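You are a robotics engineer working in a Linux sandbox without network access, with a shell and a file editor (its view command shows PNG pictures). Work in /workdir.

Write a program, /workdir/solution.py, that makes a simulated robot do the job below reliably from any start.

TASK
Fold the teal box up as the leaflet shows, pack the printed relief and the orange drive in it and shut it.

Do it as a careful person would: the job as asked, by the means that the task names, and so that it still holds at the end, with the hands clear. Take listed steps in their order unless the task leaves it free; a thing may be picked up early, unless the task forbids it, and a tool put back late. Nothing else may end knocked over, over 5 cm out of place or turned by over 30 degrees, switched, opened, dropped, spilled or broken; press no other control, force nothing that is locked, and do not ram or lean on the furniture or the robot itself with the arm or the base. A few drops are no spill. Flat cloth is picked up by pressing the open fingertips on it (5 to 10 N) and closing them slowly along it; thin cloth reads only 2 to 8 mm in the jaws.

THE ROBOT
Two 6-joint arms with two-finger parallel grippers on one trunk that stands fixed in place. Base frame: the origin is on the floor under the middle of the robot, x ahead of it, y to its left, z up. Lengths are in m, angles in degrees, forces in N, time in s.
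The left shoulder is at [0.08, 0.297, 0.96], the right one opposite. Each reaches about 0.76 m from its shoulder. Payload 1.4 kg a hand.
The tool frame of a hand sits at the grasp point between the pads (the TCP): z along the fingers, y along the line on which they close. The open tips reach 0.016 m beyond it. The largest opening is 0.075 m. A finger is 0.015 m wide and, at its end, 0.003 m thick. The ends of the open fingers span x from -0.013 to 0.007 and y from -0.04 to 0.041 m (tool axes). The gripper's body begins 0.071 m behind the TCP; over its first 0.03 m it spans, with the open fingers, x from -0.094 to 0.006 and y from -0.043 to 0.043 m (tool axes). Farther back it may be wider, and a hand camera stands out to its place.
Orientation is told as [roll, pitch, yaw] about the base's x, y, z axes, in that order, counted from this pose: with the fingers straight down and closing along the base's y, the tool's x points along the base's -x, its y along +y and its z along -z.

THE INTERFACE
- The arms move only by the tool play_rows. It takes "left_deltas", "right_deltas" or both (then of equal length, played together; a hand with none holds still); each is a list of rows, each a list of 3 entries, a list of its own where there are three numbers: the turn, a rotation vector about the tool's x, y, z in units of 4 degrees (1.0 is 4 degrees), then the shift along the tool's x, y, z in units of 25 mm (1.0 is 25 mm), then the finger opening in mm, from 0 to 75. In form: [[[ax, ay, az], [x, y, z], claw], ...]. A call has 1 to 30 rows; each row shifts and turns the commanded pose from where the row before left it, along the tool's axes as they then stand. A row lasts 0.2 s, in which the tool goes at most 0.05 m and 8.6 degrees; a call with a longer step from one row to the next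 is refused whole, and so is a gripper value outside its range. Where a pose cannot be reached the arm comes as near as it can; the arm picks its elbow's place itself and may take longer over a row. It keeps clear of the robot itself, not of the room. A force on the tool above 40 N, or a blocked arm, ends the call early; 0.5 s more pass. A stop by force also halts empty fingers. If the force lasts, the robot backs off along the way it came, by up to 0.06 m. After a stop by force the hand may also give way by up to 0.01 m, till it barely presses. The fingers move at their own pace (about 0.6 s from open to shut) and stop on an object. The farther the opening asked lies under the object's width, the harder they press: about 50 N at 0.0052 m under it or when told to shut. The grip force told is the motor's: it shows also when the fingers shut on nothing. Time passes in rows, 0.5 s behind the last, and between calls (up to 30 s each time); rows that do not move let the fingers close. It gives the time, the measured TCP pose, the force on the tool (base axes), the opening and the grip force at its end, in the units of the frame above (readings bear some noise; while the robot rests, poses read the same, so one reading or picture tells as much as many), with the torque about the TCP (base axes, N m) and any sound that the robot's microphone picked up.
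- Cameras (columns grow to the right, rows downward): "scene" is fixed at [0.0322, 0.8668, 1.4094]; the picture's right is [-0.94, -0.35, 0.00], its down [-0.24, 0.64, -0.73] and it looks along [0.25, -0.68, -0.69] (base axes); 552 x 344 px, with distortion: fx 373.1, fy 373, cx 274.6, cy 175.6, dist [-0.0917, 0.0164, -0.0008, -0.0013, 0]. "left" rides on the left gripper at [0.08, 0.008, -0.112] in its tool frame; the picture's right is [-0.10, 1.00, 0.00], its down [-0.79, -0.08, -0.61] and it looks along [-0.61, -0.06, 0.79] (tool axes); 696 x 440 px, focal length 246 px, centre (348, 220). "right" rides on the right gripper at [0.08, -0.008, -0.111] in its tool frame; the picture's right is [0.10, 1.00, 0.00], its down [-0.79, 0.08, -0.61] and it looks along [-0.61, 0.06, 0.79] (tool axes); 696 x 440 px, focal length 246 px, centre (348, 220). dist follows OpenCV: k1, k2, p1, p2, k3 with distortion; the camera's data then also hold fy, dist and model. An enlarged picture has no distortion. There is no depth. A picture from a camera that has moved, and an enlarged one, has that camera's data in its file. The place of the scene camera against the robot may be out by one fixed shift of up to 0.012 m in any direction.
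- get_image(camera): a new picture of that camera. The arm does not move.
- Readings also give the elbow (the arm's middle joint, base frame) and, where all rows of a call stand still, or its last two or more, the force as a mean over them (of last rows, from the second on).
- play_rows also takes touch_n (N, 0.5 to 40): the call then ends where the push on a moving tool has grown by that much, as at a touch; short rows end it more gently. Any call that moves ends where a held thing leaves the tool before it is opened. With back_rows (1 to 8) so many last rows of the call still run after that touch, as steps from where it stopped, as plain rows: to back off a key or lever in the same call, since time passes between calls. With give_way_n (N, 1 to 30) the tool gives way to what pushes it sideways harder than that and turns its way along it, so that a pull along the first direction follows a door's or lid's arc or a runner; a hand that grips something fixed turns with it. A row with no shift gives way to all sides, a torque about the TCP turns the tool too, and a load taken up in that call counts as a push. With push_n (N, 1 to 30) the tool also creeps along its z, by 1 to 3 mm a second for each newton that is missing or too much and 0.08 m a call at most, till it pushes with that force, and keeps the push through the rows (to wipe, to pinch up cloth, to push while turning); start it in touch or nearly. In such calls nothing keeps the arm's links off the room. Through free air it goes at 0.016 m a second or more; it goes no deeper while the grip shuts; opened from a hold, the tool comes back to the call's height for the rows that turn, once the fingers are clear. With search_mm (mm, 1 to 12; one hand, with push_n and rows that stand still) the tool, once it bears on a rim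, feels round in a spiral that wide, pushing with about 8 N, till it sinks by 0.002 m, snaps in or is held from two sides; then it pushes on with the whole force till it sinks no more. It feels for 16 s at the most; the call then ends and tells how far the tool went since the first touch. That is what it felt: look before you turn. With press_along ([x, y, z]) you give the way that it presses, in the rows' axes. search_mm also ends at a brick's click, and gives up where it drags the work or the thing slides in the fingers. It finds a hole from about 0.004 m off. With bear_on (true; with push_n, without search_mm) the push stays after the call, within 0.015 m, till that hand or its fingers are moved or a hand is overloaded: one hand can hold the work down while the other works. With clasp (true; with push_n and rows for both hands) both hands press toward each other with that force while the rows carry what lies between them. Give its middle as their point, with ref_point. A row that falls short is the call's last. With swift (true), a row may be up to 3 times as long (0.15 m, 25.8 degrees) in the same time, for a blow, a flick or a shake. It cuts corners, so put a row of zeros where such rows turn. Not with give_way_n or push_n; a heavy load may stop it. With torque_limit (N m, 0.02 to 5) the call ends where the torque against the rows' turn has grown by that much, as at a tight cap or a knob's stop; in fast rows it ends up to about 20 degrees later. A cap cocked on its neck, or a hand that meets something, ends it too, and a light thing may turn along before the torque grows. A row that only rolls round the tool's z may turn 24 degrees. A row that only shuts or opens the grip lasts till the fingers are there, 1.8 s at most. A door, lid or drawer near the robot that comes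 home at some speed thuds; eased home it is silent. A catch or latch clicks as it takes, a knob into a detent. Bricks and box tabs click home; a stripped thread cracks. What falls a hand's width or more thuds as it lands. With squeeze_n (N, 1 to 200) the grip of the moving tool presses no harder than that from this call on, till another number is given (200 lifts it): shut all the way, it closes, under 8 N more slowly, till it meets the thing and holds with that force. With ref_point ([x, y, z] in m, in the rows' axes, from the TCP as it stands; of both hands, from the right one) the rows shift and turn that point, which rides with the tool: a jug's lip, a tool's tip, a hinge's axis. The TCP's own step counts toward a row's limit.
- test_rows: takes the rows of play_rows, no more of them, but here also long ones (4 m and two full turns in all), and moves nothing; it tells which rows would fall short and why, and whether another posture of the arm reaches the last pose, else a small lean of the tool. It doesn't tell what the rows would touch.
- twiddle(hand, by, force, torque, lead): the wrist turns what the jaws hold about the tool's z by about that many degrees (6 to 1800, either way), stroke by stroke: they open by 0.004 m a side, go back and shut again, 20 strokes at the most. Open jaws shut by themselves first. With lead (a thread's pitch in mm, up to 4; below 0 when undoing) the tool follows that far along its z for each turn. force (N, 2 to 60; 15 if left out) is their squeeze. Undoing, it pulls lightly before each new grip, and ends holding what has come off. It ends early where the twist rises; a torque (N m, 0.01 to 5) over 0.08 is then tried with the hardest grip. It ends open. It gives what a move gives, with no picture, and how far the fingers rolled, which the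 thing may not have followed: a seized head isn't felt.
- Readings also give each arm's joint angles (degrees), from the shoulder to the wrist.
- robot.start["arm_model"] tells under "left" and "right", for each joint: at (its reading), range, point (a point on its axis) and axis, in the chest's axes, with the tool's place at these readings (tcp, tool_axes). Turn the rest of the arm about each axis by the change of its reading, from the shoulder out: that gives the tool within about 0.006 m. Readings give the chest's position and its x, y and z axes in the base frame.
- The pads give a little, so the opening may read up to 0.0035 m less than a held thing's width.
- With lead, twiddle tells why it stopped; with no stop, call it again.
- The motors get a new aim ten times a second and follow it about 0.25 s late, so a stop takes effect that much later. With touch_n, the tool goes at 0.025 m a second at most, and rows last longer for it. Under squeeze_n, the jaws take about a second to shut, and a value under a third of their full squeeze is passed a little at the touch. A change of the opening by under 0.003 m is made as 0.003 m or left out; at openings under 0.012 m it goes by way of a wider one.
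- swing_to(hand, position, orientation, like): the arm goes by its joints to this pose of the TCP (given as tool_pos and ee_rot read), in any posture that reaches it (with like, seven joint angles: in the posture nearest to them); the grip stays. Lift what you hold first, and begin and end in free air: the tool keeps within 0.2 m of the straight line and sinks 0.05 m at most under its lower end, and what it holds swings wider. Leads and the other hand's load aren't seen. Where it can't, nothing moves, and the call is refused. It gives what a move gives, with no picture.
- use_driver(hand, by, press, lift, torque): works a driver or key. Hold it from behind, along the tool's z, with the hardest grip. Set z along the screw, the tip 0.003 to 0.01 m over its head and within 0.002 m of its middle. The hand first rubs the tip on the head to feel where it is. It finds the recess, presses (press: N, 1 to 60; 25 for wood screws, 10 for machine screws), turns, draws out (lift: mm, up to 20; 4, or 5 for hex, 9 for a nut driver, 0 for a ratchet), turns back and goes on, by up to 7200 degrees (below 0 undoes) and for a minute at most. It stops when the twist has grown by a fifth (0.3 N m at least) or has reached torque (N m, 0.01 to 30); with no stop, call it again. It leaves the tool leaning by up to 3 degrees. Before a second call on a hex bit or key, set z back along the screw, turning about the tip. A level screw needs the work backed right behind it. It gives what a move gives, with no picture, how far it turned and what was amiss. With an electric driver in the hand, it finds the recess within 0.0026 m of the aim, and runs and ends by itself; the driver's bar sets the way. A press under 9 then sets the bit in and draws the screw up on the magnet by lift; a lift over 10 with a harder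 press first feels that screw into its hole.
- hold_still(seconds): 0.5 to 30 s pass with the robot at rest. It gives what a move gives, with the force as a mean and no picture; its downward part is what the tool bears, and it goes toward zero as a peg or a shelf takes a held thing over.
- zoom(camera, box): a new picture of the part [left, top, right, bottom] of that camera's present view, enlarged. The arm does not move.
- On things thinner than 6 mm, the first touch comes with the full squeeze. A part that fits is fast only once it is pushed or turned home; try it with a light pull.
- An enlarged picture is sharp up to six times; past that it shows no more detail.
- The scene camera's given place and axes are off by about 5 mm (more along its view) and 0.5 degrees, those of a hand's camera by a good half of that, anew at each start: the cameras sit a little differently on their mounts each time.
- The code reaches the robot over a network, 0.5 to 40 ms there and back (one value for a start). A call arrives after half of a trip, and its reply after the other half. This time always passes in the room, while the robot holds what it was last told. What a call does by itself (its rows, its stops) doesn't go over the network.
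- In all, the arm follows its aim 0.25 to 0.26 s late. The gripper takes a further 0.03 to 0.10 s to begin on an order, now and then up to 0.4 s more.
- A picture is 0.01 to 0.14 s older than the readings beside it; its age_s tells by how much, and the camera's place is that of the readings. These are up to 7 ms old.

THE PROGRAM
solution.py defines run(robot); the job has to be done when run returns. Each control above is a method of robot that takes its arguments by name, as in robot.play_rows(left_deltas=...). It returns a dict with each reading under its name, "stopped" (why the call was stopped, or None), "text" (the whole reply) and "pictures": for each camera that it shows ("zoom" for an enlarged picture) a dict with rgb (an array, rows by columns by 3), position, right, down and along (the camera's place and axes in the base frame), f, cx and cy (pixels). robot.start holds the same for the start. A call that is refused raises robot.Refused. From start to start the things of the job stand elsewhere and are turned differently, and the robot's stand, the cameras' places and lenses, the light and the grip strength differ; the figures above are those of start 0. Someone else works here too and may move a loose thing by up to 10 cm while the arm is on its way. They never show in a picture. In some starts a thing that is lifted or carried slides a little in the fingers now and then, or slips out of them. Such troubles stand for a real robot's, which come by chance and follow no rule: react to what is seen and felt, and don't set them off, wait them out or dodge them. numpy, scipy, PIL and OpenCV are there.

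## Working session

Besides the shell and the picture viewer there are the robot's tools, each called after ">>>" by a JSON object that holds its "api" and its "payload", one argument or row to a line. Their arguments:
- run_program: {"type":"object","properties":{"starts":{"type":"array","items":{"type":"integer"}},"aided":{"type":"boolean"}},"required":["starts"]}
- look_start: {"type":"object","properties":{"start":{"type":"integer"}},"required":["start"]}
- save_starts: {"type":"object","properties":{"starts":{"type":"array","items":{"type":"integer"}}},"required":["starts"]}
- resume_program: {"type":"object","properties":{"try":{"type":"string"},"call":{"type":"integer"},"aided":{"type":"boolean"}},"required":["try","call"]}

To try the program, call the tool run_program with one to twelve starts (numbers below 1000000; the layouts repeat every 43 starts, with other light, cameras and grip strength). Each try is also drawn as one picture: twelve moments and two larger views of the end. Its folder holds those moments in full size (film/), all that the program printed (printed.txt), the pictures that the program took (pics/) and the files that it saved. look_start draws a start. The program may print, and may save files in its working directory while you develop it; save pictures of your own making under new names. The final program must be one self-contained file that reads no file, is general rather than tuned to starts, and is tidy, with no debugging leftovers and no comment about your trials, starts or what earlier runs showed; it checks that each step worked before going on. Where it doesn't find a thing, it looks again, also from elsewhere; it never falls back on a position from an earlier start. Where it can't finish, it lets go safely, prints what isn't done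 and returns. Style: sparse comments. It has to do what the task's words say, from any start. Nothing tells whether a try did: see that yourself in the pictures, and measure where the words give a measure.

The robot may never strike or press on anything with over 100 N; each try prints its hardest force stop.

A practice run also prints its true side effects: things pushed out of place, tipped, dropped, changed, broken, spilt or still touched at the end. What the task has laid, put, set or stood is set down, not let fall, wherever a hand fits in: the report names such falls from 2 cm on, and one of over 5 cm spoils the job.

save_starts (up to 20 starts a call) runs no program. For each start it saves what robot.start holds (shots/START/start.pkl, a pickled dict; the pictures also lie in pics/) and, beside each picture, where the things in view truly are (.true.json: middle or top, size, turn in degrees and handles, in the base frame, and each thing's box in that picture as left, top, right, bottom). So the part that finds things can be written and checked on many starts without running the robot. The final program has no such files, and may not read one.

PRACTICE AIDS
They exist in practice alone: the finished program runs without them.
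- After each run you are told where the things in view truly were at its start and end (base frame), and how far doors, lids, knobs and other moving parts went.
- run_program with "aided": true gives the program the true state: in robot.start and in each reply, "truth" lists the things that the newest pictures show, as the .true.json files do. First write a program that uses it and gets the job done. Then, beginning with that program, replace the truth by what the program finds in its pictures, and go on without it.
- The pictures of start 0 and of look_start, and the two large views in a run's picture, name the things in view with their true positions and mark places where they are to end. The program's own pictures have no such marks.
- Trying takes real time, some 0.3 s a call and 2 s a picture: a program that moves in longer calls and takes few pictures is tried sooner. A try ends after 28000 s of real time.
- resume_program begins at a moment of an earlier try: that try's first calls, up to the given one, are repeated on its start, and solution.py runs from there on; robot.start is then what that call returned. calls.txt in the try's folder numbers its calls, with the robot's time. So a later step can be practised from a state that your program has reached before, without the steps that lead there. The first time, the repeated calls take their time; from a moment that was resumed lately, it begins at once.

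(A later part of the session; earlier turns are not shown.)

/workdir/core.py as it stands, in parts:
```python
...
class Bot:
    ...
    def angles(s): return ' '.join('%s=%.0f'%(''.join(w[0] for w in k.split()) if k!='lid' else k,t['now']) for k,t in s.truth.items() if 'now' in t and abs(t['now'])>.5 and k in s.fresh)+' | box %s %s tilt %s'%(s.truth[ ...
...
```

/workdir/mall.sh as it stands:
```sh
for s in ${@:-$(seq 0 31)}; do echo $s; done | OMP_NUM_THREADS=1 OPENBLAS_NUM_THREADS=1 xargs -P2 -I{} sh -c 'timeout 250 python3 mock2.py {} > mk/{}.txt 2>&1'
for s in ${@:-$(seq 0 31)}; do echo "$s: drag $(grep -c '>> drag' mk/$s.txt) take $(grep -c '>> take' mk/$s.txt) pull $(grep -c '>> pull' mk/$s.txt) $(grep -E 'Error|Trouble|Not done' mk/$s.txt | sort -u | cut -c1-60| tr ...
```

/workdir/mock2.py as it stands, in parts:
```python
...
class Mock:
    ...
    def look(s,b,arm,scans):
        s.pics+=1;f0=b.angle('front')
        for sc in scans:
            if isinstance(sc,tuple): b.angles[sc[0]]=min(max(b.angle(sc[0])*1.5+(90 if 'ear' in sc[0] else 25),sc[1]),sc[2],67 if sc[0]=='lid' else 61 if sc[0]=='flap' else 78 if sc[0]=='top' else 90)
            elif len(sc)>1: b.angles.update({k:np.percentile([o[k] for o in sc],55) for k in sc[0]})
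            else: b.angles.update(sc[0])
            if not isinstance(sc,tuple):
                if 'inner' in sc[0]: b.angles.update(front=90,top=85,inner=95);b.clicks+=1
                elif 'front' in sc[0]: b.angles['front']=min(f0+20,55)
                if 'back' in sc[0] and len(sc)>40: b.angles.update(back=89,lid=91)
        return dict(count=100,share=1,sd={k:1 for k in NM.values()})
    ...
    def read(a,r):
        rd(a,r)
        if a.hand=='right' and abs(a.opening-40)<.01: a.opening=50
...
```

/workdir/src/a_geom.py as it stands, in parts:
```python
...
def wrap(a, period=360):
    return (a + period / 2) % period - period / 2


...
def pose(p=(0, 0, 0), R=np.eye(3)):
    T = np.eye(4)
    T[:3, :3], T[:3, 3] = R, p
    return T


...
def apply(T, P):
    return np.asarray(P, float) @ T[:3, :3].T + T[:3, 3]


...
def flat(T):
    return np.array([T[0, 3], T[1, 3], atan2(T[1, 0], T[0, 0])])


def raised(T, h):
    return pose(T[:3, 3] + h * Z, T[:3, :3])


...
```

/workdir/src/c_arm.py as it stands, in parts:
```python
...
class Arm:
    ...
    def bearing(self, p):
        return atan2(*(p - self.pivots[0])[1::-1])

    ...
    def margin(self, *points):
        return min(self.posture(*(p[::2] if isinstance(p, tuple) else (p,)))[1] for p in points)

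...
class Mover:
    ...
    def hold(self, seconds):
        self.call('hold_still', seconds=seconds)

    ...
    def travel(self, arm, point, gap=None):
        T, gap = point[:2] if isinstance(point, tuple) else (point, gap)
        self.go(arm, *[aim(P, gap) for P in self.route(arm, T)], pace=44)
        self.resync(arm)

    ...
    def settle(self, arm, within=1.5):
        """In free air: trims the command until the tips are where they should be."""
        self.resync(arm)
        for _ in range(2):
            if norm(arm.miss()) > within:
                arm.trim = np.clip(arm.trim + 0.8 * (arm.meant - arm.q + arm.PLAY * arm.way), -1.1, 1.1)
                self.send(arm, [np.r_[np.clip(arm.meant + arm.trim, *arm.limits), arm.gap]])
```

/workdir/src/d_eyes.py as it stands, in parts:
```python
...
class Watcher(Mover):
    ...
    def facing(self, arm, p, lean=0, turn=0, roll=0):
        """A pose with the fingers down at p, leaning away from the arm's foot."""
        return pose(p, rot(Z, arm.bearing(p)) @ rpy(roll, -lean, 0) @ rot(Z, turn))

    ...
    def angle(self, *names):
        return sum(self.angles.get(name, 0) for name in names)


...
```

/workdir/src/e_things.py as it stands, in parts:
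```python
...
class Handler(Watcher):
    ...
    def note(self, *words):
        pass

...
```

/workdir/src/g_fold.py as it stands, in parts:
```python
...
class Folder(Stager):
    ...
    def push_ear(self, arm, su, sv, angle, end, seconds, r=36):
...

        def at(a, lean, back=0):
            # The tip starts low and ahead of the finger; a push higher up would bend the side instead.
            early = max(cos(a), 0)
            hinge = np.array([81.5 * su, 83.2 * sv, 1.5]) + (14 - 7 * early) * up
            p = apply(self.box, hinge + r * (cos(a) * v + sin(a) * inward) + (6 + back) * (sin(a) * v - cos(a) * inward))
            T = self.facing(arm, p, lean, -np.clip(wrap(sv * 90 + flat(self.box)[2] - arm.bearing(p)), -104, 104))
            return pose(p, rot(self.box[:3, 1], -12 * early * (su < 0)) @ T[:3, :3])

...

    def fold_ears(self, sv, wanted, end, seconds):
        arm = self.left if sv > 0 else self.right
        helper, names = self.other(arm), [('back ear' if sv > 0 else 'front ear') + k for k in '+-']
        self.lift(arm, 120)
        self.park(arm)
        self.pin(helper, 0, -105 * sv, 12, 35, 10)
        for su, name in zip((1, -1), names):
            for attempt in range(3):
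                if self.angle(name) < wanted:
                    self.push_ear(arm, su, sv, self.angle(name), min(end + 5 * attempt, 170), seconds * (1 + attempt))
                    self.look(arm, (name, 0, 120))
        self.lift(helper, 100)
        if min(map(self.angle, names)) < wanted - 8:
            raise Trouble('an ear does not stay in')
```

```bash
cd /workdir; python3 - <<'E'
def sub(f,a,b):
    s=open(f).read(); assert s.count(a)==1,(f,a,s.count(a)); open(f,'w').write(s.replace(a,b))
s=open('src/g_fold.py').read()
a=s.index('        def at(a, lean, back=0):');b=s.index('    def fold_ears')
s=s[:a]+'''        def at(a, tilt=0, back=0):
            # The tip starts low and ahead of the finger; a push higher up would bend the side instead.
            early = max(cos(a), 0)
            hinge = np.array([81.5 * su, 83.2 * sv, 1.5]) + (14 - 7 * early) * up
            p = apply(self.box, hinge + r * (cos(a) * v + sin(a) * inward) + (6 + back) * (sin(a) * v - cos(a) * inward))
            T = self.facing(arm, p, lean, -np.clip(wrap(sv * 90 + flat(self.box)[2] - arm.bearing(p)), -104, 104))
            return pose(p, rot(self.box[:3, 1], -tilt * early) @ T[:3, :3])

        for lean in (0, 8, 16, 24, 32, 40):
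            if arm.margin(*map(at, (angle, 90, end))) > 5:
                break
        tilt = next((k for k in (12, 8, 4) if su < 0 and arm.margin(at(angle, k)) > 3), 0)
        start = at(angle, 0, 18 + 34 * cos(angle) * max(su * (inv(self.box) @ at(0))[0, 0], 0))
        self.travel(arm, raised(start, 60), 0)
        self.go(arm, start)
        self.settle(arm, 2.5)
        self.go(arm, *[at(a, tilt) for a in np.linspace(angle, end, int((end - angle) / 10) + 2)])
        self.note(None, 'ear %d %d' % (lean, tilt))
        self.hold(seconds)
        self.go(arm, *map(at, np.linspace(end, 60, 6)), raised(at(60), 85))

'''+s[b:]
open('src/g_fold.py','w').write(s)
sub('mock2.py',"""            if isinstance(sc,tuple): b.angles[sc[0]]=min(""","""            if not isinstance(sc,tuple) and set(sc[0])=={'top','inner'}:
                a=min(b.angle('top','inner')*1.5+25,78);b.angles.update(dict(zip(('top','inner')[::-1 if sys.argv[1]=='8' else 1],(.9*a,.1*a))));continue
            if isinstance(sc,tuple): b.angles[sc[0]]=min(""")
sub('mock2.py',"b.angles.update(front=90,top=85,inner=95);b.clicks+=1","b.angles.update(front=90,top=85,inner=95);b.clicks+=1")
E
sh mall.sh 5 7 8 17 20 24; grep -E ">>|seat|ear" mk/8.txt | cut -c1-80 | sed -n 10,40p
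```

```text
5: drag 1 take 2 pull 0  time 612 pics 37 cpu 8 tuck apart 21 331 r 362 84 853
7: drag 4 take 2 pull 0  time 659 pics 40 cpu 9 tuck apart 21 363 r 362 84 853
8: drag 5 take 3 pull 0  time 696 pics 41 cpu 11 tuck apart 21 392 r 362 84 853
17: drag 4 take 3 pull 1  time 711 pics 40 cpu 12 tuck apart 21 390 r 362 84 853
20: drag 1 take 2 pull 1  time 633 pics 37 cpu 10 tuck apart 21 340 r 362 84 853
24: drag 1 take 2 pull 0  time 611 pics 37 cpu 8 tuck apart 21 331 r 362 84 853
89 >> raise_flap side+ t=140
111 >> raise_flap side- t=177
132 >> tuck_ears t=212
142 ear 0 0 
149 ear 0 12 
163 ear 8 0 
170 ear 0 12 
174 >> build_front t=297
180 >> raise_flap top t=307
201 >> raise_front t=339
239 >> roll_over t=392
256 >> seat t=413
260 seat [  2.3 -78.9  52. ] 
264 >> crease_lid t=425
266 >> raise_flap wing+ t=430
288 >> raise_flap wing- t=476
310 >> raise_flap flap t=520
322 >> pack t=538
329 >> take relief [ 390. -198.  -90.] t=548
338 >> put [413.  153.6 -90. ] t=563
351 >> take drive [559.2 -95.  -96. ] t=586
360 >> put [347.  153.6 -90. ] t=602
371 >> shut t=621
371 >> steady t=621
380 >> raise_lid t=631
388 >> swing_lid t=644
392 >> tuck t=655
```

>>> {"api": "run_program", "payload": {
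  "starts": [8,20,18,7,4,14,23,10,11],
  "aided": true
}}

```text
start 8: the program ran to its end; ended at 1218 s after 775 calls; force stops 0; side effects: none; picture: runs/106_start8/film.png
truly, at the start (base frame, m): teal box middle [0.437, 0.235, 0.741], turned 157.0 degrees; printed relief middle [0.442, -0.136, 0.752], turned -97.0 degrees; teal box inside top [0.437, 0.233, 0.743], turned 157.0 degrees; orange drive middle [0.559, -0.097, 0.749], turned 84.0 degrees; teal box right side middle [0.342, 0.274, 0.741], turned to 0.0 degrees (shut 90.0, open 0.0); teal box right back ear middle [0.301, 0.175, 0.741], turned to 0.0 degrees (shut 90.0, open 0.0); teal box back wall middle [0.396, 0.135, 0.741], turned to -0.0 degrees (shut 90.0, open 0.0); teal box right front ear middle [0.385, 0.376, 0.741], turned to -0.0 degrees (shut 90.0, open 0.0); teal box front wall middle [0.479, 0.335, 0.741], turned to -0.0 degrees (shut 90.0, open 0.0); teal box wall top middle [0.488, 0.357, 0.741], turned to 0.0 degrees (shut 90.0, open 0.0); teal box left side middle [0.532, 0.195, 0.741], turned to 0.0 degrees (shut 90.0, open 0.0); teal box right lid wing middle [0.268, 0.073, 0.741], turned to 0.0 degrees (shut 90.0, open 0.0); teal box left back ear middle [0.491, 0.096, 0.741], turned to 0.0 degrees (shut 90.0, open 0.0); teal box lid middle [0.356, 0.04, 0.741], turned to 0.0 degrees (shut 90.0, open 0.0); teal box inner wall middle [0.498, 0.38, 0.741], turned to 0.0 degrees (shut 90.0, open 0.0); teal box left front ear middle [0.575, 0.297, 0.741], turned to -0.0 degrees (shut 90.0, open 0.0)
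truly, at the end (base frame, m): teal box middle [0.379, 0.15, 0.741], turned -2.0 degrees; printed relief middle [0.409, 0.152, 0.755], turned -92.0 degrees; teal box inside top [0.379, 0.152, 0.743], turned -2.0 degrees; orange drive middle [0.345, 0.155, 0.752], turned 89.0 degrees; teal box left back ear middle [0.324, 0.236, 0.763], turned to 89.3 degrees (shut 90.0, open 0.0); teal box back wall middle [0.381, 0.238, 0.763], turned to 87.1 degrees (shut 90.0, open 0.0); teal box right back ear middle [0.439, 0.232, 0.763], turned to 89.3 degrees (shut 90.0, open 0.0); teal box left lid wing middle [0.302, 0.157, 0.766], turned to 90.4 degrees (shut 90.0, open 0.0); teal box lid middle [0.379, 0.157, 0.783], turned to 93.9 degrees (shut 90.0, open 0.0); teal box left side middle [0.297, 0.153, 0.763], turned to 89.3 degrees (shut 90.0, open 0.0); teal box right lid wing middle [0.455, 0.152, 0.766], turned to 92.2 degrees (shut 90.0, open 0.0); teal box right side middle [0.46, 0.148, 0.763], turned to 89.3 degrees (shut 90.0, open 0.0); teal box wall top middle [0.376, 0.067, 0.784], turned to 91.2 degrees (shut 90.0, open 0.0); teal box left front ear middle [0.321, 0.069, 0.763], turned to 89.5 degrees (shut 90.0, open 0.0); teal box lid flap middle [0.376, 0.075, 0.764], turned to 85.4 degrees (shut 90.0, open 0.0); teal box inner wall middle [0.376, 0.071, 0.763], turned to 88.0 degrees (shut 90.0, open 0.0)
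truly, parts that move: teal box right side turns from 90 (shut) to 0 (open) degrees: 0 at the start, 0 to 145.8 on the way, 89.3 at the end; teal box right back ear turns from 90 (shut) to 0 (open) degrees: 0 at the start, -22 to 157.8 on the way, 89.3 at the end; teal box back wall turns from 90 (shut) to 0 (open) degrees: -0 at the start, -0.3 to 90.6 on the way, 87.1 at the end; teal box right front ear turns from 90 (shut) to 0 (open) degrees: -0 at the start, -21.6 to 139.7 on the way, 89.5 at the end; teal box front wall turns from 90 (shut) to 0 (open) degrees: -0 at the start, -0.4 to 91.4 on the way, 89.3 at the end; teal box wall top turns from 90 (shut) to 0 (open) degrees: 0 at the start, -0.1 to 133.8 on the way, 91.2 at the end; teal box left side turns from 90 (shut) to 0 (open) degrees: 0 at the start, 0 to 146.4 on the way, 89.3 at the end; teal box right lid wing turns from 90 (shut) to 0 (open) degrees: 0 at the start, 0 to 156.7 on the way, 92.2 at the end
Trouble: a move was cut short: stopped in row 3 (right hand): the held thing left the tool; the com
The box is folded, packed and shut.

start 20: the program ran to its end; ended at 1097 s after 714 calls; force stops 1, the hardest at 40 N; side effects: scan box on the floor; picture: runs/106_start20/film.png
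truly, at the start (base frame, m): teal box middle [0.424, 0.122, 0.741], turned 11.0 degrees; printed relief middle [0.537, -0.167, 0.752], turned -105.0 degrees; teal box inside top [0.424, 0.124, 0.743], turned 11.0 degrees; orange drive middle [0.697, -0.128, 0.749], turned -67.0 degrees; teal box left side middle [0.322, 0.104, 0.741], turned to 0.0 degrees (shut 90.0, open 0.0); teal box left front ear middle [0.343, -0.005, 0.741], turned to -0.0 degrees (shut 90.0, open 0.0); teal box left back ear middle [0.303, 0.209, 0.741], turned to 0.0 degrees (shut 90.0, open 0.0); teal box front wall middle [0.444, 0.016, 0.741], turned to -0.0 degrees (shut 90.0, open 0.0); teal box back wall middle [0.404, 0.229, 0.741], turned to -0.0 degrees (shut 90.0, open 0.0); teal box wall top middle [0.448, -0.008, 0.741], turned to -0.0 degrees (shut 90.0, open 0.0); teal box inner wall middle [0.453, -0.033, 0.741], turned to 0.0 degrees (shut 90.0, open 0.0); teal box right side middle [0.525, 0.141, 0.741], turned to 0.0 degrees (shut 90.0, open 0.0); teal box left lid wing middle [0.293, 0.316, 0.741], turned to 0.0 degrees (shut 90.0, open 0.0); teal box right front ear middle [0.545, 0.033, 0.741], turned to -0.0 degrees (shut 90.0, open 0.0); teal box right back ear middle [0.505, 0.247, 0.741], turned to 0.0 degrees (shut 90.0, open 0.0); teal box lid middle [0.385, 0.33, 0.741], turned to 0.0 degrees (shut 90.0, open 0.0)
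truly, at the end (base frame, m): teal box middle [0.348, 0.252, 0.002], turned -24.0 degrees; printed relief middle [0.537, -0.167, 0.752], turned -105.0 degrees; teal box inside top [0.349, 0.253, 0.003], turned -24.0 degrees; orange drive middle [0.697, -0.128, 0.749], turned -67.0 degrees
truly, parts that move: teal box left side turns from 90 (shut) to 0 (open) degrees: 0 at the start, 0 to 148.5 on the way, 89.9 at the end; teal box left front ear turns from 90 (shut) to 0 (open) degrees: -0 at the start, -28.2 to 149.7 on the way, 89.5 at the end; teal box left back ear turns from 90 (shut) to 0 (open) degrees: 0 at the start, -28.7 to 156.1 on the way, 89.1 at the end; teal box front wall turns from 90 (shut) to 0 (open) degrees: -0 at the start, -0.1 to 91.8 on the way, 89.4 at the end; teal box back wall turns from 90 (shut) to 0 (open) degrees: -0 at the start, -0.6 to 0.5 on the way, 0.5 at the end; teal box wall top turns from 90 (shut) to 0 (open) degrees: -0 at the start, -0.1 to 130.6 on the way, 82.4 at the end; teal box inner wall turns from 90 (shut) to 0 (open) degrees: 0 at the start, 0 to 108.4 on the way, 96.5 at the end; teal box right side turns from 90 (shut) to 0 (open) degrees: 0 at the start, 0 to 148.5 on the way, 89.8 at the end
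Trouble: the front wall does not stay up
Trouble: a move was cut short: stopped in row 9 (left hand): the force on the tool passed its limit
Trouble: a move was cut short: out of reach
While looking for the box: the box is not where it was expected
Trouble: the box is not where it was expected
While looking for the box: the box is not where it was expected
Trouble: the box is not where it was expected
QUIT

start 18: the program ran to its end; ended at 1348 s after 868 calls; force stops 0; side effects: none; picture: runs/106_start18/film.png
truly, at the start (base frame, m): teal box middle [0.468, 0.146, 0.741], turned 19.0 degrees; printed relief middle [0.338, -0.216, 0.752], turned 2.0 degrees; teal box inside top [0.468, 0.148, 0.743], turned 19.0 degrees; orange drive middle [0.648, -0.136, 0.749], turned -53.0 degrees; teal box lid flap middle [0.37, 0.44, 0.741], turned to 0.0 degrees (shut 90.0, open 0.0); teal box left lid wing middle [0.312, 0.319, 0.741], turned to 0.0 degrees (shut 90.0, open 0.0); teal box lid middle [0.401, 0.346, 0.741], turned to 0.0 degrees (shut 90.0, open 0.0); teal box right lid wing middle [0.489, 0.379, 0.741], turned to 0.0 degrees (shut 90.0, open 0.0); teal box left back ear middle [0.337, 0.215, 0.741], turned to 0.0 degrees (shut 90.0, open 0.0); teal box back wall middle [0.434, 0.249, 0.741], turned to -0.0 degrees (shut 90.0, open 0.0); teal box right back ear middle [0.532, 0.281, 0.741], turned to 0.0 degrees (shut 90.0, open 0.0); teal box left side middle [0.371, 0.113, 0.741], turned to 0.0 degrees (shut 90.0, open 0.0)
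truly, at the end (base frame, m): teal box middle [0.37, 0.123, 0.741], turned 2.0 degrees; printed relief middle [0.336, 0.127, 0.755], turned 92.0 degrees; teal box inside top [0.37, 0.125, 0.743], turned 2.0 degrees; orange drive middle [0.402, 0.13, 0.752], turned 92.0 degrees; teal box left back ear middle [0.31, 0.204, 0.763], turned to 89.3 degrees (shut 90.0, open 0.0); teal box back wall middle [0.368, 0.211, 0.763], turned to 87.1 degrees (shut 90.0, open 0.0); teal box right back ear middle [0.425, 0.208, 0.763], turned to 89.3 degrees (shut 90.0, open 0.0); teal box lid middle [0.37, 0.13, 0.784], turned to 93.2 degrees (shut 90.0, open 0.0); teal box left lid wing middle [0.293, 0.125, 0.767], turned to 90.7 degrees (shut 90.0, open 0.0); teal box left side middle [0.289, 0.12, 0.763], turned to 89.2 degrees (shut 90.0, open 0.0); teal box right lid wing middle [0.447, 0.13, 0.767], turned to 92.3 degrees (shut 90.0, open 0.0); teal box right side middle [0.452, 0.125, 0.763], turned to 89.4 degrees (shut 90.0, open 0.0); teal box lid flap middle [0.373, 0.048, 0.766], turned to 86.0 degrees (shut 90.0, open 0.0); teal box wall top middle [0.373, 0.039, 0.785], turned to 89.6 degrees (shut 90.0, open 0.0); teal box inner wall middle [0.373, 0.043, 0.763], turned to 89.7 degrees (shut 90.0, open 0.0); teal box left front ear middle [0.318, 0.038, 0.763], turned to 89.5 degrees (shut 90.0, open 0.0)
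truly, parts that move: teal box lid flap turns from 90 (shut) to 0 (open) degrees: 0 at the start, 0 to 100 on the way, 86 at the end; teal box left lid wing turns from 90 (shut) to 0 (open) degrees: 0 at the start, 0 to 153.5 on the way, 90.7 at the end; teal box lid turns from 90 (shut) to 0 (open) degrees: 0 at the start, -0.8 to 93.2 on the way, 93.2 at the end; teal box right lid wing turns from 90 (shut) to 0 (open) degrees: 0 at the start, 0 to 157 on the way, 92.3 at the end; teal box left back ear turns from 90 (shut) to 0 (open) degrees: 0 at the start, -15.3 to 158.9 on the way, 89.3 at the end; teal box back wall turns from 90 (shut) to 0 (open) degrees: -0 at the start, -0.8 to 90.6 on the way, 87.1 at the end; teal box right back ear turns from 90 (shut) to 0 (open) degrees: 0 at the start, -28.8 to 155.1 on the way, 89.3 at the end; teal box left side turns from 90 (shut) to 0 (open) degrees: 0 at the start, 0 to 143.3 on the way, 89.2 at the end
Trouble: the front wall does not stay up
The box is folded, packed and shut.

start 7: the program ran to its end; ended at 1077 s after 720 calls; force stops 0; side effects: scan box is still touched; scan box inner is still touched; picture: runs/106_start7/film.png
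truly, at the start (base frame, m): teal box middle [0.464, 0.326, 0.741], turned 161.0 degrees; printed relief middle [0.418, -0.137, 0.752], turned -170.0 degrees; teal box inside top [0.464, 0.324, 0.743], turned 161.0 degrees; orange drive middle [0.6, -0.067, 0.749], turned 35.0 degrees; teal box right front ear middle [0.402, 0.464, 0.741], turned to -0.0 degrees (shut 90.0, open 0.0); teal box right side middle [0.367, 0.359, 0.741], turned to 0.0 degrees (shut 90.0, open 0.0); teal box inner wall middle [0.515, 0.475, 0.741], turned to 0.0 degrees (shut 90.0, open 0.0); teal box wall top middle [0.507, 0.452, 0.741], turned to 0.0 degrees (shut 90.0, open 0.0); teal box front wall middle [0.499, 0.429, 0.741], turned to -0.0 degrees (shut 90.0, open 0.0); teal box right back ear middle [0.332, 0.257, 0.741], turned to 0.0 degrees (shut 90.0, open 0.0); teal box left front ear middle [0.597, 0.398, 0.741], turned to -0.0 degrees (shut 90.0, open 0.0)
truly, at the end (base frame, m): teal box middle [0.408, 0.163, 0.741], turned -2.0 degrees; printed relief middle [0.418, -0.137, 0.752], turned -170.0 degrees; teal box inside top [0.408, 0.165, 0.743], turned -2.0 degrees; orange drive middle [0.6, -0.067, 0.749], turned 35.0 degrees; teal box wall top middle [0.405, 0.081, 0.785], turned to 88.0 degrees (shut 90.0, open 0.0); teal box inner wall middle [0.406, 0.105, 0.78], turned to 14.0 degrees (shut 90.0, open 0.0); teal box front wall middle [0.405, 0.077, 0.763], turned to 91.0 degrees (shut 90.0, open 0.0); teal box back wall middle [0.413, 0.272, 0.741], turned to 0.2 degrees (shut 90.0, open 0.0); teal box left back ear middle [0.356, 0.249, 0.762], turned to 90.0 degrees (shut 90.0, open 0.0); teal box right back ear middle [0.469, 0.245, 0.763], turned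 to 88.6 degrees (shut 90.0, open 0.0); teal box left front ear middle [0.35, 0.091, 0.762], turned to 107.5 degrees (shut 90.0, open 0.0); teal box left side middle [0.328, 0.167, 0.763], turned to 91.9 degrees (shut 90.0, open 0.0); teal box right side middle [0.49, 0.16, 0.763], turned to 90.1 degrees (shut 90.0, open 0.0); teal box lid middle [0.418, 0.375, 0.741], turned to -0.1 degrees (shut 90.0, open 0.0); teal box left lid wing middle [0.324, 0.381, 0.742], turned to 0.2 degrees (shut 90.0, open 0.0); teal box right lid wing middle [0.511, 0.373, 0.742], turned to 0.2 degrees (shut 90.0, open 0.0)
truly, parts that move: teal box right front ear turns from 90 (shut) to 0 (open) degrees: -0 at the start, -19.8 to 147.3 on the way, 98.9 at the end; teal box right side turns from 90 (shut) to 0 (open) degrees: 0 at the start, 0 to 145.1 on the way, 90.1 at the end; teal box inner wall turns from 90 (shut) to 0 (open) degrees: 0 at the start, -0.8 to 17.8 on the way, 14 at the end; teal box wall top turns from 90 (shut) to 0 (open) degrees: 0 at the start, -0.1 to 137.6 on the way, 88 at the end; teal box front wall turns from 90 (shut) to 0 (open) degrees: -0 at the start, -0.3 to 101.3 on the way, 91 at the end; teal box right back ear turns from 90 (shut) to 0 (open) degrees: 0 at the start, -20.2 to 154.8 on the way, 88.6 at the end; teal box left front ear turns from 90 (shut) to 0 (open) degrees: -0 at the start, -11.2 to 147.5 on the way, 107.5 at the end; teal box right lid wing turns from 90 (shut) to 0 (open) degrees: 0 at the start, 0 to 0.4 on the way, 0.2 at the end
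Trouble: the box has slid away
Trouble: the box has slid away
Trouble: a move was cut short: out of reach
Trouble: the front wall does not stand up
Trouble: the inner wall does not come down
QUIT

start 4: the program ran to its end; ended at 1288 s after 786 calls; force stops 0; side effects: none; picture: runs/106_start4/film.png
truly, at the start (base frame, m): teal box middle [0.47, 0.23, 0.741], turned 17.0 degrees; printed relief middle [0.402, -0.025, 0.752], turned -34.0 degrees; teal box inside top [0.469, 0.232, 0.743], turned 17.0 degrees; orange drive middle [0.564, -0.242, 0.749], turned 40.0 degrees; teal box left side middle [0.371, 0.201, 0.741], turned to 0.0 degrees (shut 90.0, open 0.0); teal box left front ear middle [0.402, 0.095, 0.741], turned to -0.0 degrees (shut 90.0, open 0.0); teal box left back ear middle [0.34, 0.304, 0.741], turned to 0.0 degrees (shut 90.0, open 0.0); teal box front wall middle [0.5, 0.126, 0.741], turned to -0.0 degrees (shut 90.0, open 0.0); teal box wall top middle [0.508, 0.102, 0.741], turned to 0.0 degrees (shut 90.0, open 0.0); teal box inner wall middle [0.515, 0.079, 0.741], turned to 0.0 degrees (shut 90.0, open 0.0); teal box back wall middle [0.439, 0.334, 0.741], turned to -0.0 degrees (shut 90.0, open 0.0); teal box left lid wing middle [0.319, 0.409, 0.741], turned to 0.0 degrees (shut 90.0, open 0.0); teal box right side middle [0.568, 0.259, 0.741], turned to 0.0 degrees (shut 90.0, open 0.0); teal box lid middle [0.409, 0.432, 0.741], turned to 0.0 degrees (shut 90.0, open 0.0); teal box right front ear middle [0.6, 0.154, 0.741], turned to -0.0 degrees (shut 90.0, open 0.0); teal box right back ear middle [0.537, 0.362, 0.741], turned to 0.0 degrees (shut 90.0, open 0.0)
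truly, at the end (base frame, m): teal box middle [0.38, 0.133, 0.741], turned 0.0 degrees; printed relief middle [0.412, 0.139, 0.755], turned -90.0 degrees; teal box inside top [0.38, 0.135, 0.743], turned 0.0 degrees; orange drive middle [0.347, 0.142, 0.752], turned 91.0 degrees; teal box left back ear middle [0.323, 0.217, 0.763], turned to 89.3 degrees (shut 90.0, open 0.0); teal box back wall middle [0.38, 0.221, 0.763], turned to 87.1 degrees (shut 90.0, open 0.0); teal box right back ear middle [0.437, 0.217, 0.763], turned to 89.3 degrees (shut 90.0, open 0.0); teal box lid middle [0.38, 0.141, 0.784], turned to 92.9 degrees (shut 90.0, open 0.0); teal box left lid wing middle [0.304, 0.137, 0.768], turned to 91.9 degrees (shut 90.0, open 0.0); teal box left side middle [0.299, 0.133, 0.763], turned to 89.5 degrees (shut 90.0, open 0.0); teal box right lid wing middle [0.456, 0.138, 0.768], turned to 95.2 degrees (shut 90.0, open 0.0); teal box right side middle [0.462, 0.134, 0.763], turned to 89.1 degrees (shut 90.0, open 0.0); teal box lid flap middle [0.381, 0.058, 0.767], turned to 86.4 degrees (shut 90.0, open 0.0); teal box wall top middle [0.381, 0.05, 0.785], turned to 86.1 degrees (shut 90.0, open 0.0); teal box left front ear middle [0.326, 0.05, 0.763], turned to 89.5 degrees (shut 90.0, open 0.0); teal box inner wall middle [0.381, 0.054, 0.764], turned to 93.0 degrees (shut 90.0, open 0.0)
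truly, parts that move: teal box left side turns from 90 (shut) to 0 (open) degrees: 0 at the start, 0 to 147.8 on the way, 89.5 at the end; teal box left front ear turns from 90 (shut) to 0 (open) degrees: -0 at the start, -27.3 to 143.2 on the way, 89.5 at the end; teal box left back ear turns from 90 (shut) to 0 (open) degrees: 0 at the start, -27.7 to 161.4 on the way, 89.3 at the end; teal box front wall turns from 90 (shut) to 0 (open) degrees: -0 at the start, -0.2 to 92.9 on the way, 89.3 at the end; teal box wall top turns from 90 (shut) to 0 (open) degrees: 0 at the start, -0.1 to 112 on the way, 86.1 at the end; teal box inner wall turns from 90 (shut) to 0 (open) degrees: 0 at the start, -0.5 to 105.4 on the way, 93 at the end; teal box back wall turns from 90 (shut) to 0 (open) degrees: -0 at the start, -0.6 to 90.8 on the way, 87.1 at the end; teal box left lid wing turns from 90 (shut) to 0 (open) degrees: 0 at the start, 0 to 155.1 on the way, 91.9 at the end
Trouble: the box is not where it was expected
The box is folded, packed and shut.

start 14: the program ran to its end; ended at 1503 s after 951 calls; force stops 0; side effects: none; picture: runs/106_start14/film.png
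truly, at the start (base frame, m): teal box middle [0.354, 0.146, 0.741], turned 3.0 degrees; printed relief middle [0.278, -0.127, 0.752], turned 162.0 degrees; teal box inside top [0.354, 0.148, 0.743], turned 3.0 degrees; orange drive middle [0.431, -0.222, 0.749], turned -103.0 degrees; teal box left side middle [0.251, 0.141, 0.741], turned to 0.0 degrees (shut 90.0, open 0.0); teal box left back ear middle [0.246, 0.249, 0.741], turned to 0.0 degrees (shut 90.0, open 0.0); teal box back wall middle [0.349, 0.254, 0.741], turned to -0.0 degrees (shut 90.0, open 0.0); teal box left front ear middle [0.256, 0.031, 0.741], turned to -0.0 degrees (shut 90.0, open 0.0); teal box front wall middle [0.359, 0.038, 0.741], turned to -0.0 degrees (shut 90.0, open 0.0); teal box wall top middle [0.36, 0.013, 0.741], turned to 0.0 degrees (shut 90.0, open 0.0); teal box right side middle [0.457, 0.151, 0.741], turned to 0.0 degrees (shut 90.0, open 0.0); teal box inner wall middle [0.361, -0.012, 0.741], turned to 0.0 degrees (shut 90.0, open 0.0); teal box right back ear middle [0.452, 0.258, 0.741], turned to 0.0 degrees (shut 90.0, open 0.0); teal box left lid wing middle [0.251, 0.356, 0.741], turned to 0.0 degrees (shut 90.0, open 0.0); teal box lid middle [0.344, 0.357, 0.741], turned to 0.0 degrees (shut 90.0, open 0.0); teal box right front ear middle [0.462, 0.04, 0.741], turned to -0.0 degrees (shut 90.0, open 0.0)
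truly, at the end (base frame, m): teal box middle [0.38, 0.15, 0.741], turned 2.0 degrees; printed relief middle [0.41, 0.153, 0.755], turned -89.0 degrees; teal box inside top [0.38, 0.152, 0.743], turned 2.0 degrees; orange drive middle [0.346, 0.153, 0.752], turned -88.0 degrees; teal box left back ear middle [0.32, 0.231, 0.763], turned to 91.1 degrees (shut 90.0, open 0.0); teal box back wall middle [0.378, 0.238, 0.763], turned to 87.5 degrees (shut 90.0, open 0.0); teal box right back ear middle [0.435, 0.235, 0.763], turned to 89.3 degrees (shut 90.0, open 0.0); teal box left lid wing middle [0.304, 0.152, 0.768], turned to 93.4 degrees (shut 90.0, open 0.0); teal box lid middle [0.38, 0.157, 0.784], turned to 92.7 degrees (shut 90.0, open 0.0); teal box left side middle [0.298, 0.148, 0.763], turned to 89.1 degrees (shut 90.0, open 0.0); teal box right lid wing middle [0.457, 0.157, 0.768], turned to 89.2 degrees (shut 90.0, open 0.0); teal box right side middle [0.462, 0.153, 0.763], turned to 89.1 degrees (shut 90.0, open 0.0); teal box left front ear middle [0.328, 0.065, 0.763], turned to 89.5 degrees (shut 90.0, open 0.0); teal box wall top middle [0.383, 0.067, 0.785], turned to 89.4 degrees (shut 90.0, open 0.0); teal box lid flap middle [0.382, 0.075, 0.767], turned to 86.1 degrees (shut 90.0, open 0.0); teal box inner wall middle [0.383, 0.07, 0.763], turned to 90.4 degrees (shut 90.0, open 0.0)
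truly, parts that move: teal box left side turns from 90 (shut) to 0 (open) degrees: 0 at the start, 0 to 142.9 on the way, 89.1 at the end; teal box left back ear turns from 90 (shut) to 0 (open) degrees: 0 at the start, -14.5 to 161.5 on the way, 91.1 at the end; teal box back wall turns from 90 (shut) to 0 (open) degrees: -0 at the start, -0.4 to 90.6 on the way, 87.5 at the end; teal box left front ear turns from 90 (shut) to 0 (open) degrees: -0 at the start, -14.2 to 150.3 on the way, 89.5 at the end; teal box front wall turns from 90 (shut) to 0 (open) degrees: -0 at the start, -0.2 to 92.3 on the way, 89.3 at the end; teal box wall top turns from 90 (shut) to 0 (open) degrees: 0 at the start, 0 to 130.4 on the way, 89.4 at the end; teal box right side turns from 90 (shut) to 0 (open) degrees: 0 at the start, 0 to 142.3 on the way, 89.1 at the end; teal box inner wall turns from 90 (shut) to 0 (open) degrees: 0 at the start, -1.3 to 108.2 on the way, 90.4 at the end
Trouble: a move was cut short: out of reach
While drawing back: a move was cut short: out of reach
Trouble: a move was cut short: out of reach
Trouble: a move was cut short: stopped in row 11 (right hand): the held thing left the tool; the co
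The box is folded, packed and shut.

start 23: the program ran to its end; ended at 527 s after 313 calls; force stops 1, the hardest at 40 N; side effects: none; picture: runs/106_start23/film.png
truly, at the start (base frame, m): teal box middle [0.327, 0.09, 0.741], turned -14.0 degrees; printed relief middle [0.517, -0.281, 0.752], turned 133.0 degrees; teal box inside top [0.327, 0.092, 0.743], turned -14.0 degrees; orange drive middle [0.383, -0.344, 0.749], turned -137.0 degrees; teal box back wall middle [0.354, 0.195, 0.741], turned to -0.0 degrees (shut 90.0, open 0.0); teal box left side middle [0.227, 0.116, 0.741], turned to 0.0 degrees (shut 90.0, open 0.0); teal box right side middle [0.427, 0.065, 0.741], turned to 0.0 degrees (shut 90.0, open 0.0); teal box front wall middle [0.3, -0.015, 0.741], turned to -0.0 degrees (shut 90.0, open 0.0); teal box left back ear middle [0.254, 0.22, 0.741], turned to 0.0 degrees (shut 90.0, open 0.0); teal box right back ear middle [0.453, 0.169, 0.741], turned to 0.0 degrees (shut 90.0, open 0.0); teal box wall top middle [0.294, -0.039, 0.741], turned to -0.0 degrees (shut 90.0, open 0.0); teal box left front ear middle [0.2, 0.009, 0.741], turned to -0.0 degrees (shut 90.0, open 0.0); teal box right front ear middle [0.4, -0.042, 0.741], turned to -0.0 degrees (shut 90.0, open 0.0); teal box inner wall middle [0.288, -0.062, 0.741], turned to 0.0 degrees (shut 90.0, open 0.0); teal box lid middle [0.379, 0.295, 0.741], turned to 0.0 degrees (shut 90.0, open 0.0); teal box left lid wing middle [0.289, 0.321, 0.741], turned to 0.0 degrees (shut 90.0, open 0.0)
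truly, at the end (base frame, m): teal box middle [0.365, 0.162, 0.742], turned 2.0 degrees; printed relief middle [0.517, -0.281, 0.752], turned 133.0 degrees; teal box inside top [0.365, 0.164, 0.743], turned 2.0 degrees; orange drive middle [0.383, -0.344, 0.749], turned -137.0 degrees; teal box back wall middle [0.361, 0.27, 0.742], turned to -0.1 degrees (shut 90.0, open 0.0); teal box left front ear middle [0.281, 0.049, 0.762], turned to -5.6 degrees (shut 90.0, open 0.0); teal box left back ear middle [0.301, 0.243, 0.767], turned to 90.9 degrees (shut 90.0, open 0.0); teal box right back ear middle [0.421, 0.246, 0.765], turned to 92.7 degrees (shut 90.0, open 0.0); teal box lid middle [0.358, 0.373, 0.741], turned to 0.0 degrees (shut 90.0, open 0.0); teal box left side middle [0.28, 0.159, 0.763], turned to 80.3 degrees (shut 90.0, open 0.0); teal box wall top middle [0.369, 0.029, 0.742], turned to 0.4 degrees (shut 90.0, open 0.0); teal box front wall middle [0.368, 0.054, 0.742], turned to 0.1 degrees (shut 90.0, open 0.0); teal box inner wall middle [0.37, 0.004, 0.742], turned to -0.0 degrees (shut 90.0, open 0.0); teal box right side middle [0.448, 0.165, 0.763], turned to 84.6 degrees (shut 90.0, open 0.0); teal box left lid wing middle [0.264, 0.373, 0.742], turned to 0.4 degrees (shut 90.0, open 0.0); teal box right lid wing middle [0.451, 0.379, 0.742], turned to 0.2 degrees (shut 90.0, open 0.0)
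truly, parts that move: teal box back wall turns from 90 (shut) to 0 (open) degrees: -0 at the start, -0.8 to 0.2 on the way, -0.1 at the end; teal box left side turns from 90 (shut) to 0 (open) degrees: 0 at the start, 0 to 145.1 on the way, 80.3 at the end; teal box right side turns from 90 (shut) to 0 (open) degrees: 0 at the start, 0 to 146.8 on the way, 84.6 at the end; teal box front wall turns from 90 (shut) to 0 (open) degrees: -0 at the start, -0.1 to 0.6 on the way, 0.1 at the end; teal box left back ear turns from 90 (shut) to 0 (open) degrees: 0 at the start, -20.2 to 157.6 on the way, 90.9 at the end; teal box right back ear turns from 90 (shut) to 0 (open) degrees: 0 at the start, -25.3 to 156.6 on the way, 92.7 at the end; teal box wall top turns from 90 (shut) to 0 (open) degrees: -0 at the start, -0 to 0.4 on the way, 0.4 at the end; teal box left front ear turns from 90 (shut) to 0 (open) degrees: -0 at the start, -19.9 to 0.4 on the way, -5.6 at the end
Trouble: a move was cut short: out of reach
While drawing back: a move was cut short: out of reach
Trouble: a move was cut short: out of reach
While drawing back: a move was cut short: out of reach
Trouble: a move was cut short: out of reach
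While drawing back: a move was cut short: out of reach
Trouble: a move was cut short: out of reach
While drawing back: a move was cut short: out of reach
Trouble: a move was cut short: stopped in row 2 (right hand): the force on the tool passed its limi
QUIT

start 10: the program ran to its end; ended at 1414 s after 954 calls; force stops 0; side effects: none; picture: runs/106_start10/film.png
truly, at the start (base frame, m): teal box middle [0.447, -0.016, 0.741], turned -27.0 degrees; printed relief middle [0.389, -0.267, 0.752], turned 79.0 degrees; teal box inside top [0.448, -0.014, 0.743], turned -27.0 degrees; orange drive middle [0.628, -0.201, 0.749], turned -34.0 degrees; teal box inner wall middle [0.376, -0.157, 0.741], turned to 0.0 degrees (shut 90.0, open 0.0); teal box wall top middle [0.387, -0.135, 0.741], turned to -0.0 degrees (shut 90.0, open 0.0); teal box front wall middle [0.398, -0.113, 0.741], turned to -0.0 degrees (shut 90.0, open 0.0); teal box left front ear middle [0.306, -0.068, 0.741], turned to -0.0 degrees (shut 90.0, open 0.0); teal box right front ear middle [0.489, -0.161, 0.741], turned to -0.0 degrees (shut 90.0, open 0.0); teal box left lid wing middle [0.46, 0.217, 0.741], turned to 0.0 degrees (shut 90.0, open 0.0); teal box left side middle [0.355, 0.03, 0.741], turned to 0.0 degrees (shut 90.0, open 0.0); teal box right side middle [0.539, -0.062, 0.741], turned to 0.0 degrees (shut 90.0, open 0.0); teal box left back ear middle [0.404, 0.126, 0.741], turned to 0.0 degrees (shut 90.0, open 0.0); teal box lid flap middle [0.587, 0.261, 0.741], turned to 0.0 degrees (shut 90.0, open 0.0); teal box lid middle [0.542, 0.173, 0.741], turned to 0.0 degrees (shut 90.0, open 0.0); teal box back wall middle [0.496, 0.081, 0.741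], turned to -0.0 degrees (shut 90.0, open 0.0)
truly, at the end (base frame, m): teal box middle [0.422, 0.477, 0.741], turned 21.0 degrees; printed relief middle [0.389, -0.267, 0.752], turned 79.0 degrees; teal box inside top [0.421, 0.478, 0.743], turned 21.0 degrees; orange drive middle [0.628, -0.201, 0.749], turned -34.0 degrees; teal box inner wall middle [0.472, 0.345, 0.767], turned to 6.6 degrees (shut 90.0, open 0.0); teal box left front ear middle [0.397, 0.375, 0.768], turned to 83.7 degrees (shut 90.0, open 0.0); teal box right front ear middle [0.505, 0.418, 0.766], turned to 87.3 degrees (shut 90.0, open 0.0); teal box front wall middle [0.46, 0.375, 0.741], turned to -0.0 degrees (shut 90.0, open 0.0); teal box wall top middle [0.468, 0.354, 0.745], turned to 62.8 degrees (shut 90.0, open 0.0); teal box left side middle [0.342, 0.446, 0.763], turned to 79.0 degrees (shut 90.0, open 0.0); teal box right side middle [0.5, 0.506, 0.763], turned to 83.7 degrees (shut 90.0, open 0.0); teal box left back ear middle [0.335, 0.532, 0.767], turned to 90.9 degrees (shut 90.0, open 0.0); teal box right back ear middle [0.448, 0.576, 0.765], turned to 87.9 degrees (shut 90.0, open 0.0); teal box back wall middle [0.384, 0.578, 0.741], turned to 0.0 degrees (shut 90.0, open 0.0); teal box lid middle [0.347, 0.674, 0.741], turned to -0.0 degrees (shut 90.0, open 0.0); teal box left lid wing middle [0.259, 0.644, 0.742], turned to 0.3 degrees (shut 90.0, open 0.0)
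truly, parts that move: teal box inner wall turns from 90 (shut) to 0 (open) degrees: 0 at the start, -1 to 17.5 on the way, 6.6 at the end; teal box wall top turns from 90 (shut) to 0 (open) degrees: -0 at the start, -0 to 112.5 on the way, 62.8 at the end; teal box front wall turns from 90 (shut) to 0 (open) degrees: -0 at the start, -0.1 to 8.2 on the way, -0 at the end; teal box left front ear turns from 90 (shut) to 0 (open) degrees: -0 at the start, -8.3 to 148.9 on the way, 83.7 at the end; teal box right front ear turns from 90 (shut) to 0 (open) degrees: -0 at the start, -10.1 to 149.3 on the way, 87.3 at the end; teal box left lid wing turns from 90 (shut) to 0 (open) degrees: 0 at the start, 0 to 0.3 on the way, 0.3 at the end; teal box left side turns from 90 (shut) to 0 (open) degrees: 0 at the start, 0 to 139.9 on the way, 79 at the end; teal box right side turns from 90 (shut) to 0 (open) degrees: 0 at the start, 0 to 140.9 on the way, 83.7 at the end
Trouble: the front wall does not stay up
Trouble: the front wall does not stay up
Trouble: the front wall does not stay up
Trouble: the front wall does not stay up
Trouble: the front wall does not stay up
QUIT

start 11: the program ran to its end; ended at 1426 s after 933 calls; force stops 0; side effects: scan box lid is still touched; picture: runs/106_start11/film.png
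truly, at the start (base frame, m): teal box middle [0.446, 0.188, 0.741], turned 3.0 degrees; printed relief middle [0.534, -0.144, 0.752], turned -110.0 degrees; teal box inside top [0.446, 0.19, 0.743], turned 3.0 degrees; orange drive middle [0.668, -0.03, 0.749], turned 137.0 degrees; teal box left back ear middle [0.339, 0.291, 0.741], turned to 0.0 degrees (shut 90.0, open 0.0); teal box left side middle [0.343, 0.183, 0.741], turned to 0.0 degrees (shut 90.0, open 0.0); teal box back wall middle [0.442, 0.296, 0.741], turned to -0.0 degrees (shut 90.0, open 0.0); teal box left lid wing middle [0.343, 0.398, 0.741], turned to 0.0 degrees (shut 90.0, open 0.0); teal box left front ear middle [0.348, 0.073, 0.741], turned to -0.0 degrees (shut 90.0, open 0.0); teal box lid middle [0.437, 0.399, 0.741], turned to 0.0 degrees (shut 90.0, open 0.0); teal box front wall middle [0.451, 0.08, 0.741], turned to -0.0 degrees (shut 90.0, open 0.0); teal box wall top middle [0.452, 0.055, 0.741], turned to -0.0 degrees (shut 90.0, open 0.0); teal box right back ear middle [0.544, 0.3, 0.741], turned to 0.0 degrees (shut 90.0, open 0.0); teal box right side middle [0.549, 0.193, 0.741], turned to 0.0 degrees (shut 90.0, open 0.0); teal box inner wall middle [0.453, 0.031, 0.741], turned to 0.0 degrees (shut 90.0, open 0.0); teal box right lid wing middle [0.53, 0.406, 0.741], turned to 0.0 degrees (shut 90.0, open 0.0)
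truly, at the end (base frame, m): teal box middle [0.367, 0.14, 0.764], turned 14.0 degrees; printed relief middle [0.534, -0.144, 0.752], turned -110.0 degrees; teal box inside top [0.366, 0.142, 0.765], turned 14.0 degrees; orange drive middle [0.668, -0.03, 0.749], turned 137.0 degrees; teal box left lid wing middle [0.237, 0.328, 0.717], turned to 0.1 degrees (shut 90.0, open 0.0); teal box lid middle [0.323, 0.346, 0.748], turned to 0.0 degrees (shut 90.0, open 0.0); teal box lid flap middle [0.302, 0.442, 0.741], turned to 0.6 degrees (shut 90.0, open 0.0); teal box back wall middle [0.345, 0.246, 0.756], turned to -0.1 degrees (shut 90.0, open 0.0); teal box right lid wing middle [0.386, 0.366, 0.788], turned to 95.5 degrees (shut 90.0, open 0.0); teal box right back ear middle [0.395, 0.234, 0.797], turned to 89.1 degrees (shut 90.0, open 0.0); teal box left side middle [0.285, 0.122, 0.757], turned to 89.3 degrees (shut 90.0, open 0.0); teal box right side middle [0.435, 0.158, 0.811], turned to 88.6 degrees (shut 90.0, open 0.0); teal box inner wall middle [0.376, 0.062, 0.791], turned to 98.2 degrees (shut 90.0, open 0.0); teal box wall top middle [0.37, 0.059, 0.811], turned to 80.7 degrees (shut 90.0, open 0.0)
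truly, parts that move: teal box left back ear turns from 90 (shut) to 0 (open) degrees: 0 at the start, -25.5 to 159.5 on the way, 91.3 at the end; teal box left side turns from 90 (shut) to 0 (open) degrees: 0 at the start, 0 to 147.1 on the way, 89.3 at the end; teal box back wall turns from 90 (shut) to 0 (open) degrees: -0 at the start, -0.8 to 2.4 on the way, -0.1 at the end; teal box left lid wing turns from 90 (shut) to 0 (open) degrees: 0 at the start, 0 to 0.1 on the way, 0.1 at the end; teal box left front ear turns from 90 (shut) to 0 (open) degrees: -0 at the start, -25.1 to 143.4 on the way, 89.5 at the end; teal box lid turns from 90 (shut) to 0 (open) degrees: 0 at the start, -0.5 to 0.6 on the way, 0 at the end; teal box front wall turns from 90 (shut) to 0 (open) degrees: -0 at the start, -0.2 to 99.7 on the way, 89.4 at the end; teal box wall top turns from 90 (shut) to 0 (open) degrees: -0 at the start, -0.1 to 113.3 on the way, 80.7 at the end
Trouble: the front wall does not stay up
Trouble: the front wall does not stay up
Trouble: the front wall does not stay up
Trouble: the front wall does not stand up
Trouble: a move was cut short: out of reach
QUIT
```

```bash
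cd /workdir; for s in 10 20; do echo == $s; awk '/>> raise_front/{p=1} p' runs/106_start$s/log.txt | grep -v "^ground" | sed 's/\] \[[^]]*\]/]/' | cut -c1-125 | head -$([ $s = 10 ] && echo 16 || echo 14); done; grep -E ">>|Trouble" runs/106_start20/log.txt | cut -c1-90 | sed -n 9,26p
```

```text
== 10
364 >> raise_front t=590
370 sq in [-17.4   3.5] out [42.9  2.5] F [-2.1  1.8 22.6] gap 60.3 0 inn=8 top=71 fe+=88 s+=84
371 roll in [-25.4   3.7] out [24.6 29. ] F [-1.  -0.1 22.2] gap 56.1 0 top=94 fro=7
376 look l 243 0.81 [406.1 159.8   0.6] fro=0/-0 top=60/63
383 sq in [-22.    4.8] out [39.2  3.1] F [-0.1  1.  23.1] gap 61.2 3 top=76 fro=2
384 roll in [-24.3   3.7] out [26.2 29.6] F [-0.7 -0.7 21.3] gap 56.8 0 top=98 fro=8
389 look l 249 0.84 [407.5 169.5   0.8] fro=0/1 top=62/63 inn=12/7
395 sq in [-20.7   4.3] out [39.3  2.7] F [-0.2  0.5 22.5] gap 60.1 3 top=77 fro=1
396 roll in [-24.7   3.8] out [24.9 28.9] F [-0.1 -0.5 22.2] gap 55.6 0 inn=10 top=98 fro=8
401 look l 250 0.84 [409.1 178.4   1. ] fro=0/-0 top=64/63
408 sq in [-18.8   3.9] out [41.3  2.9] F [-0.8  1.3 22. ] gap 60.1 1 inn=8 top=73 fro=1
409 roll in [-24.7   3.6] out [25.1 29. ] F [-0.4 -0.7 21.7] gap 55.9 0 top=96 fro=7
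414 look l 255 0.86 [411.3 187.    1.4] fro=0/-0 top=65/63
421 sq in [-18.6   3.5] out [42.9  2.5] F [-0.8  0.2 21.4] gap 61.5 1 top=71 fro=1
422 roll in [-25.    3.5] out [26.3 29.2] F [ 0.  -0.7 21.2] gap 57.4 0 top=93 fro=7
427 look l 247 0.83 [414.5 197.3   2.1] fro=0/-0 top=61/63
== 20
357 >> raise_front t=573
363 sq in [-11.7   4.9] out [48.8  4.6] F [ 1.2 -0.6 22.4] gap 60.5 0 top=69 inn=9 s+=88 fe+=88
364 roll in [-20.6   3.1] out [29.4 28.6] F [ 0.2 -0.4 22.8] gap 56.1 0 fro=7 top=90 inn=11
369 look l 247 0.78 [403.8 156.8  -1. ] fro=2/-0 top=8/62 inn=62/7
374 sq in [-13.7   5.9] out [46.4  5.3] F [-1.8  1.1 22.2] gap 60.1 0 top=68 inn=9
375 roll in [-20.4   3.4] out [29.4 28.6] F [ 1.6 -0.4 21.1] gap 55.8 0 fro=7 top=90 inn=11
380 look l 233 0.76 [406.5 165.6  -0.3] fro=3/-0 top=7/62 inn=62/7
386 sq in [-18.4   5.7] out [42.1  3.9] F [-0.8  1.6 22.3] gap 60.5 5 fro=1 top=78 inn=8
387 roll in [-20.4   3.2] out [31.9 30.3] F [ 0.7 -0.2 22.3] gap 58.9 0 fro=11 top=93
392 look l 233 0.75 [407.  171.7  -0.2] fro=3/0 top=8/62 inn=62/7
398 sq in [-12.9   5.9] out [47.6  5.7] F [-0.3  0.9 22.8] gap 60.5 0 fro=3 top=70
399 roll in [-20.7   3.1] out [29.1 28.7] F [ 0.1 -1.1 22.6] gap 56.1 0 fro=9 top=91 inn=10
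404 look l 234 0.76 [408.6 176.9   0.5] fro=3/0 top=9/62 inn=61/7
411 sq in [-12.5   6.1] out [48.   5.8] F [-0.4 -0.2 23.6] gap 60.5 1 fro=2 top=69 inn=9
246 >> build_front t=401
257 >> raise_flap top t=419
357 >> raise_front t=573
Trouble: the front wall does not stay up
452 >> recover t=709
461 >> build_front t=722
475 >> raise_flap top t=743
488 >> raise_front t=762
Trouble: a move was cut short: stopped in row 9 (left hand): the force on the tool passed 
505 >> recover t=786
515 >> build_front t=799
529 >> raise_front t=820
575 >> roll_over t=892
597 >> crease_lid t=921
599 >> drag [390. 140.   4.] t=927
613 >> raise_flap wing+ t=949
659 >> raise_flap wing- t=1029
Trouble: a move was cut short: out of reach
```

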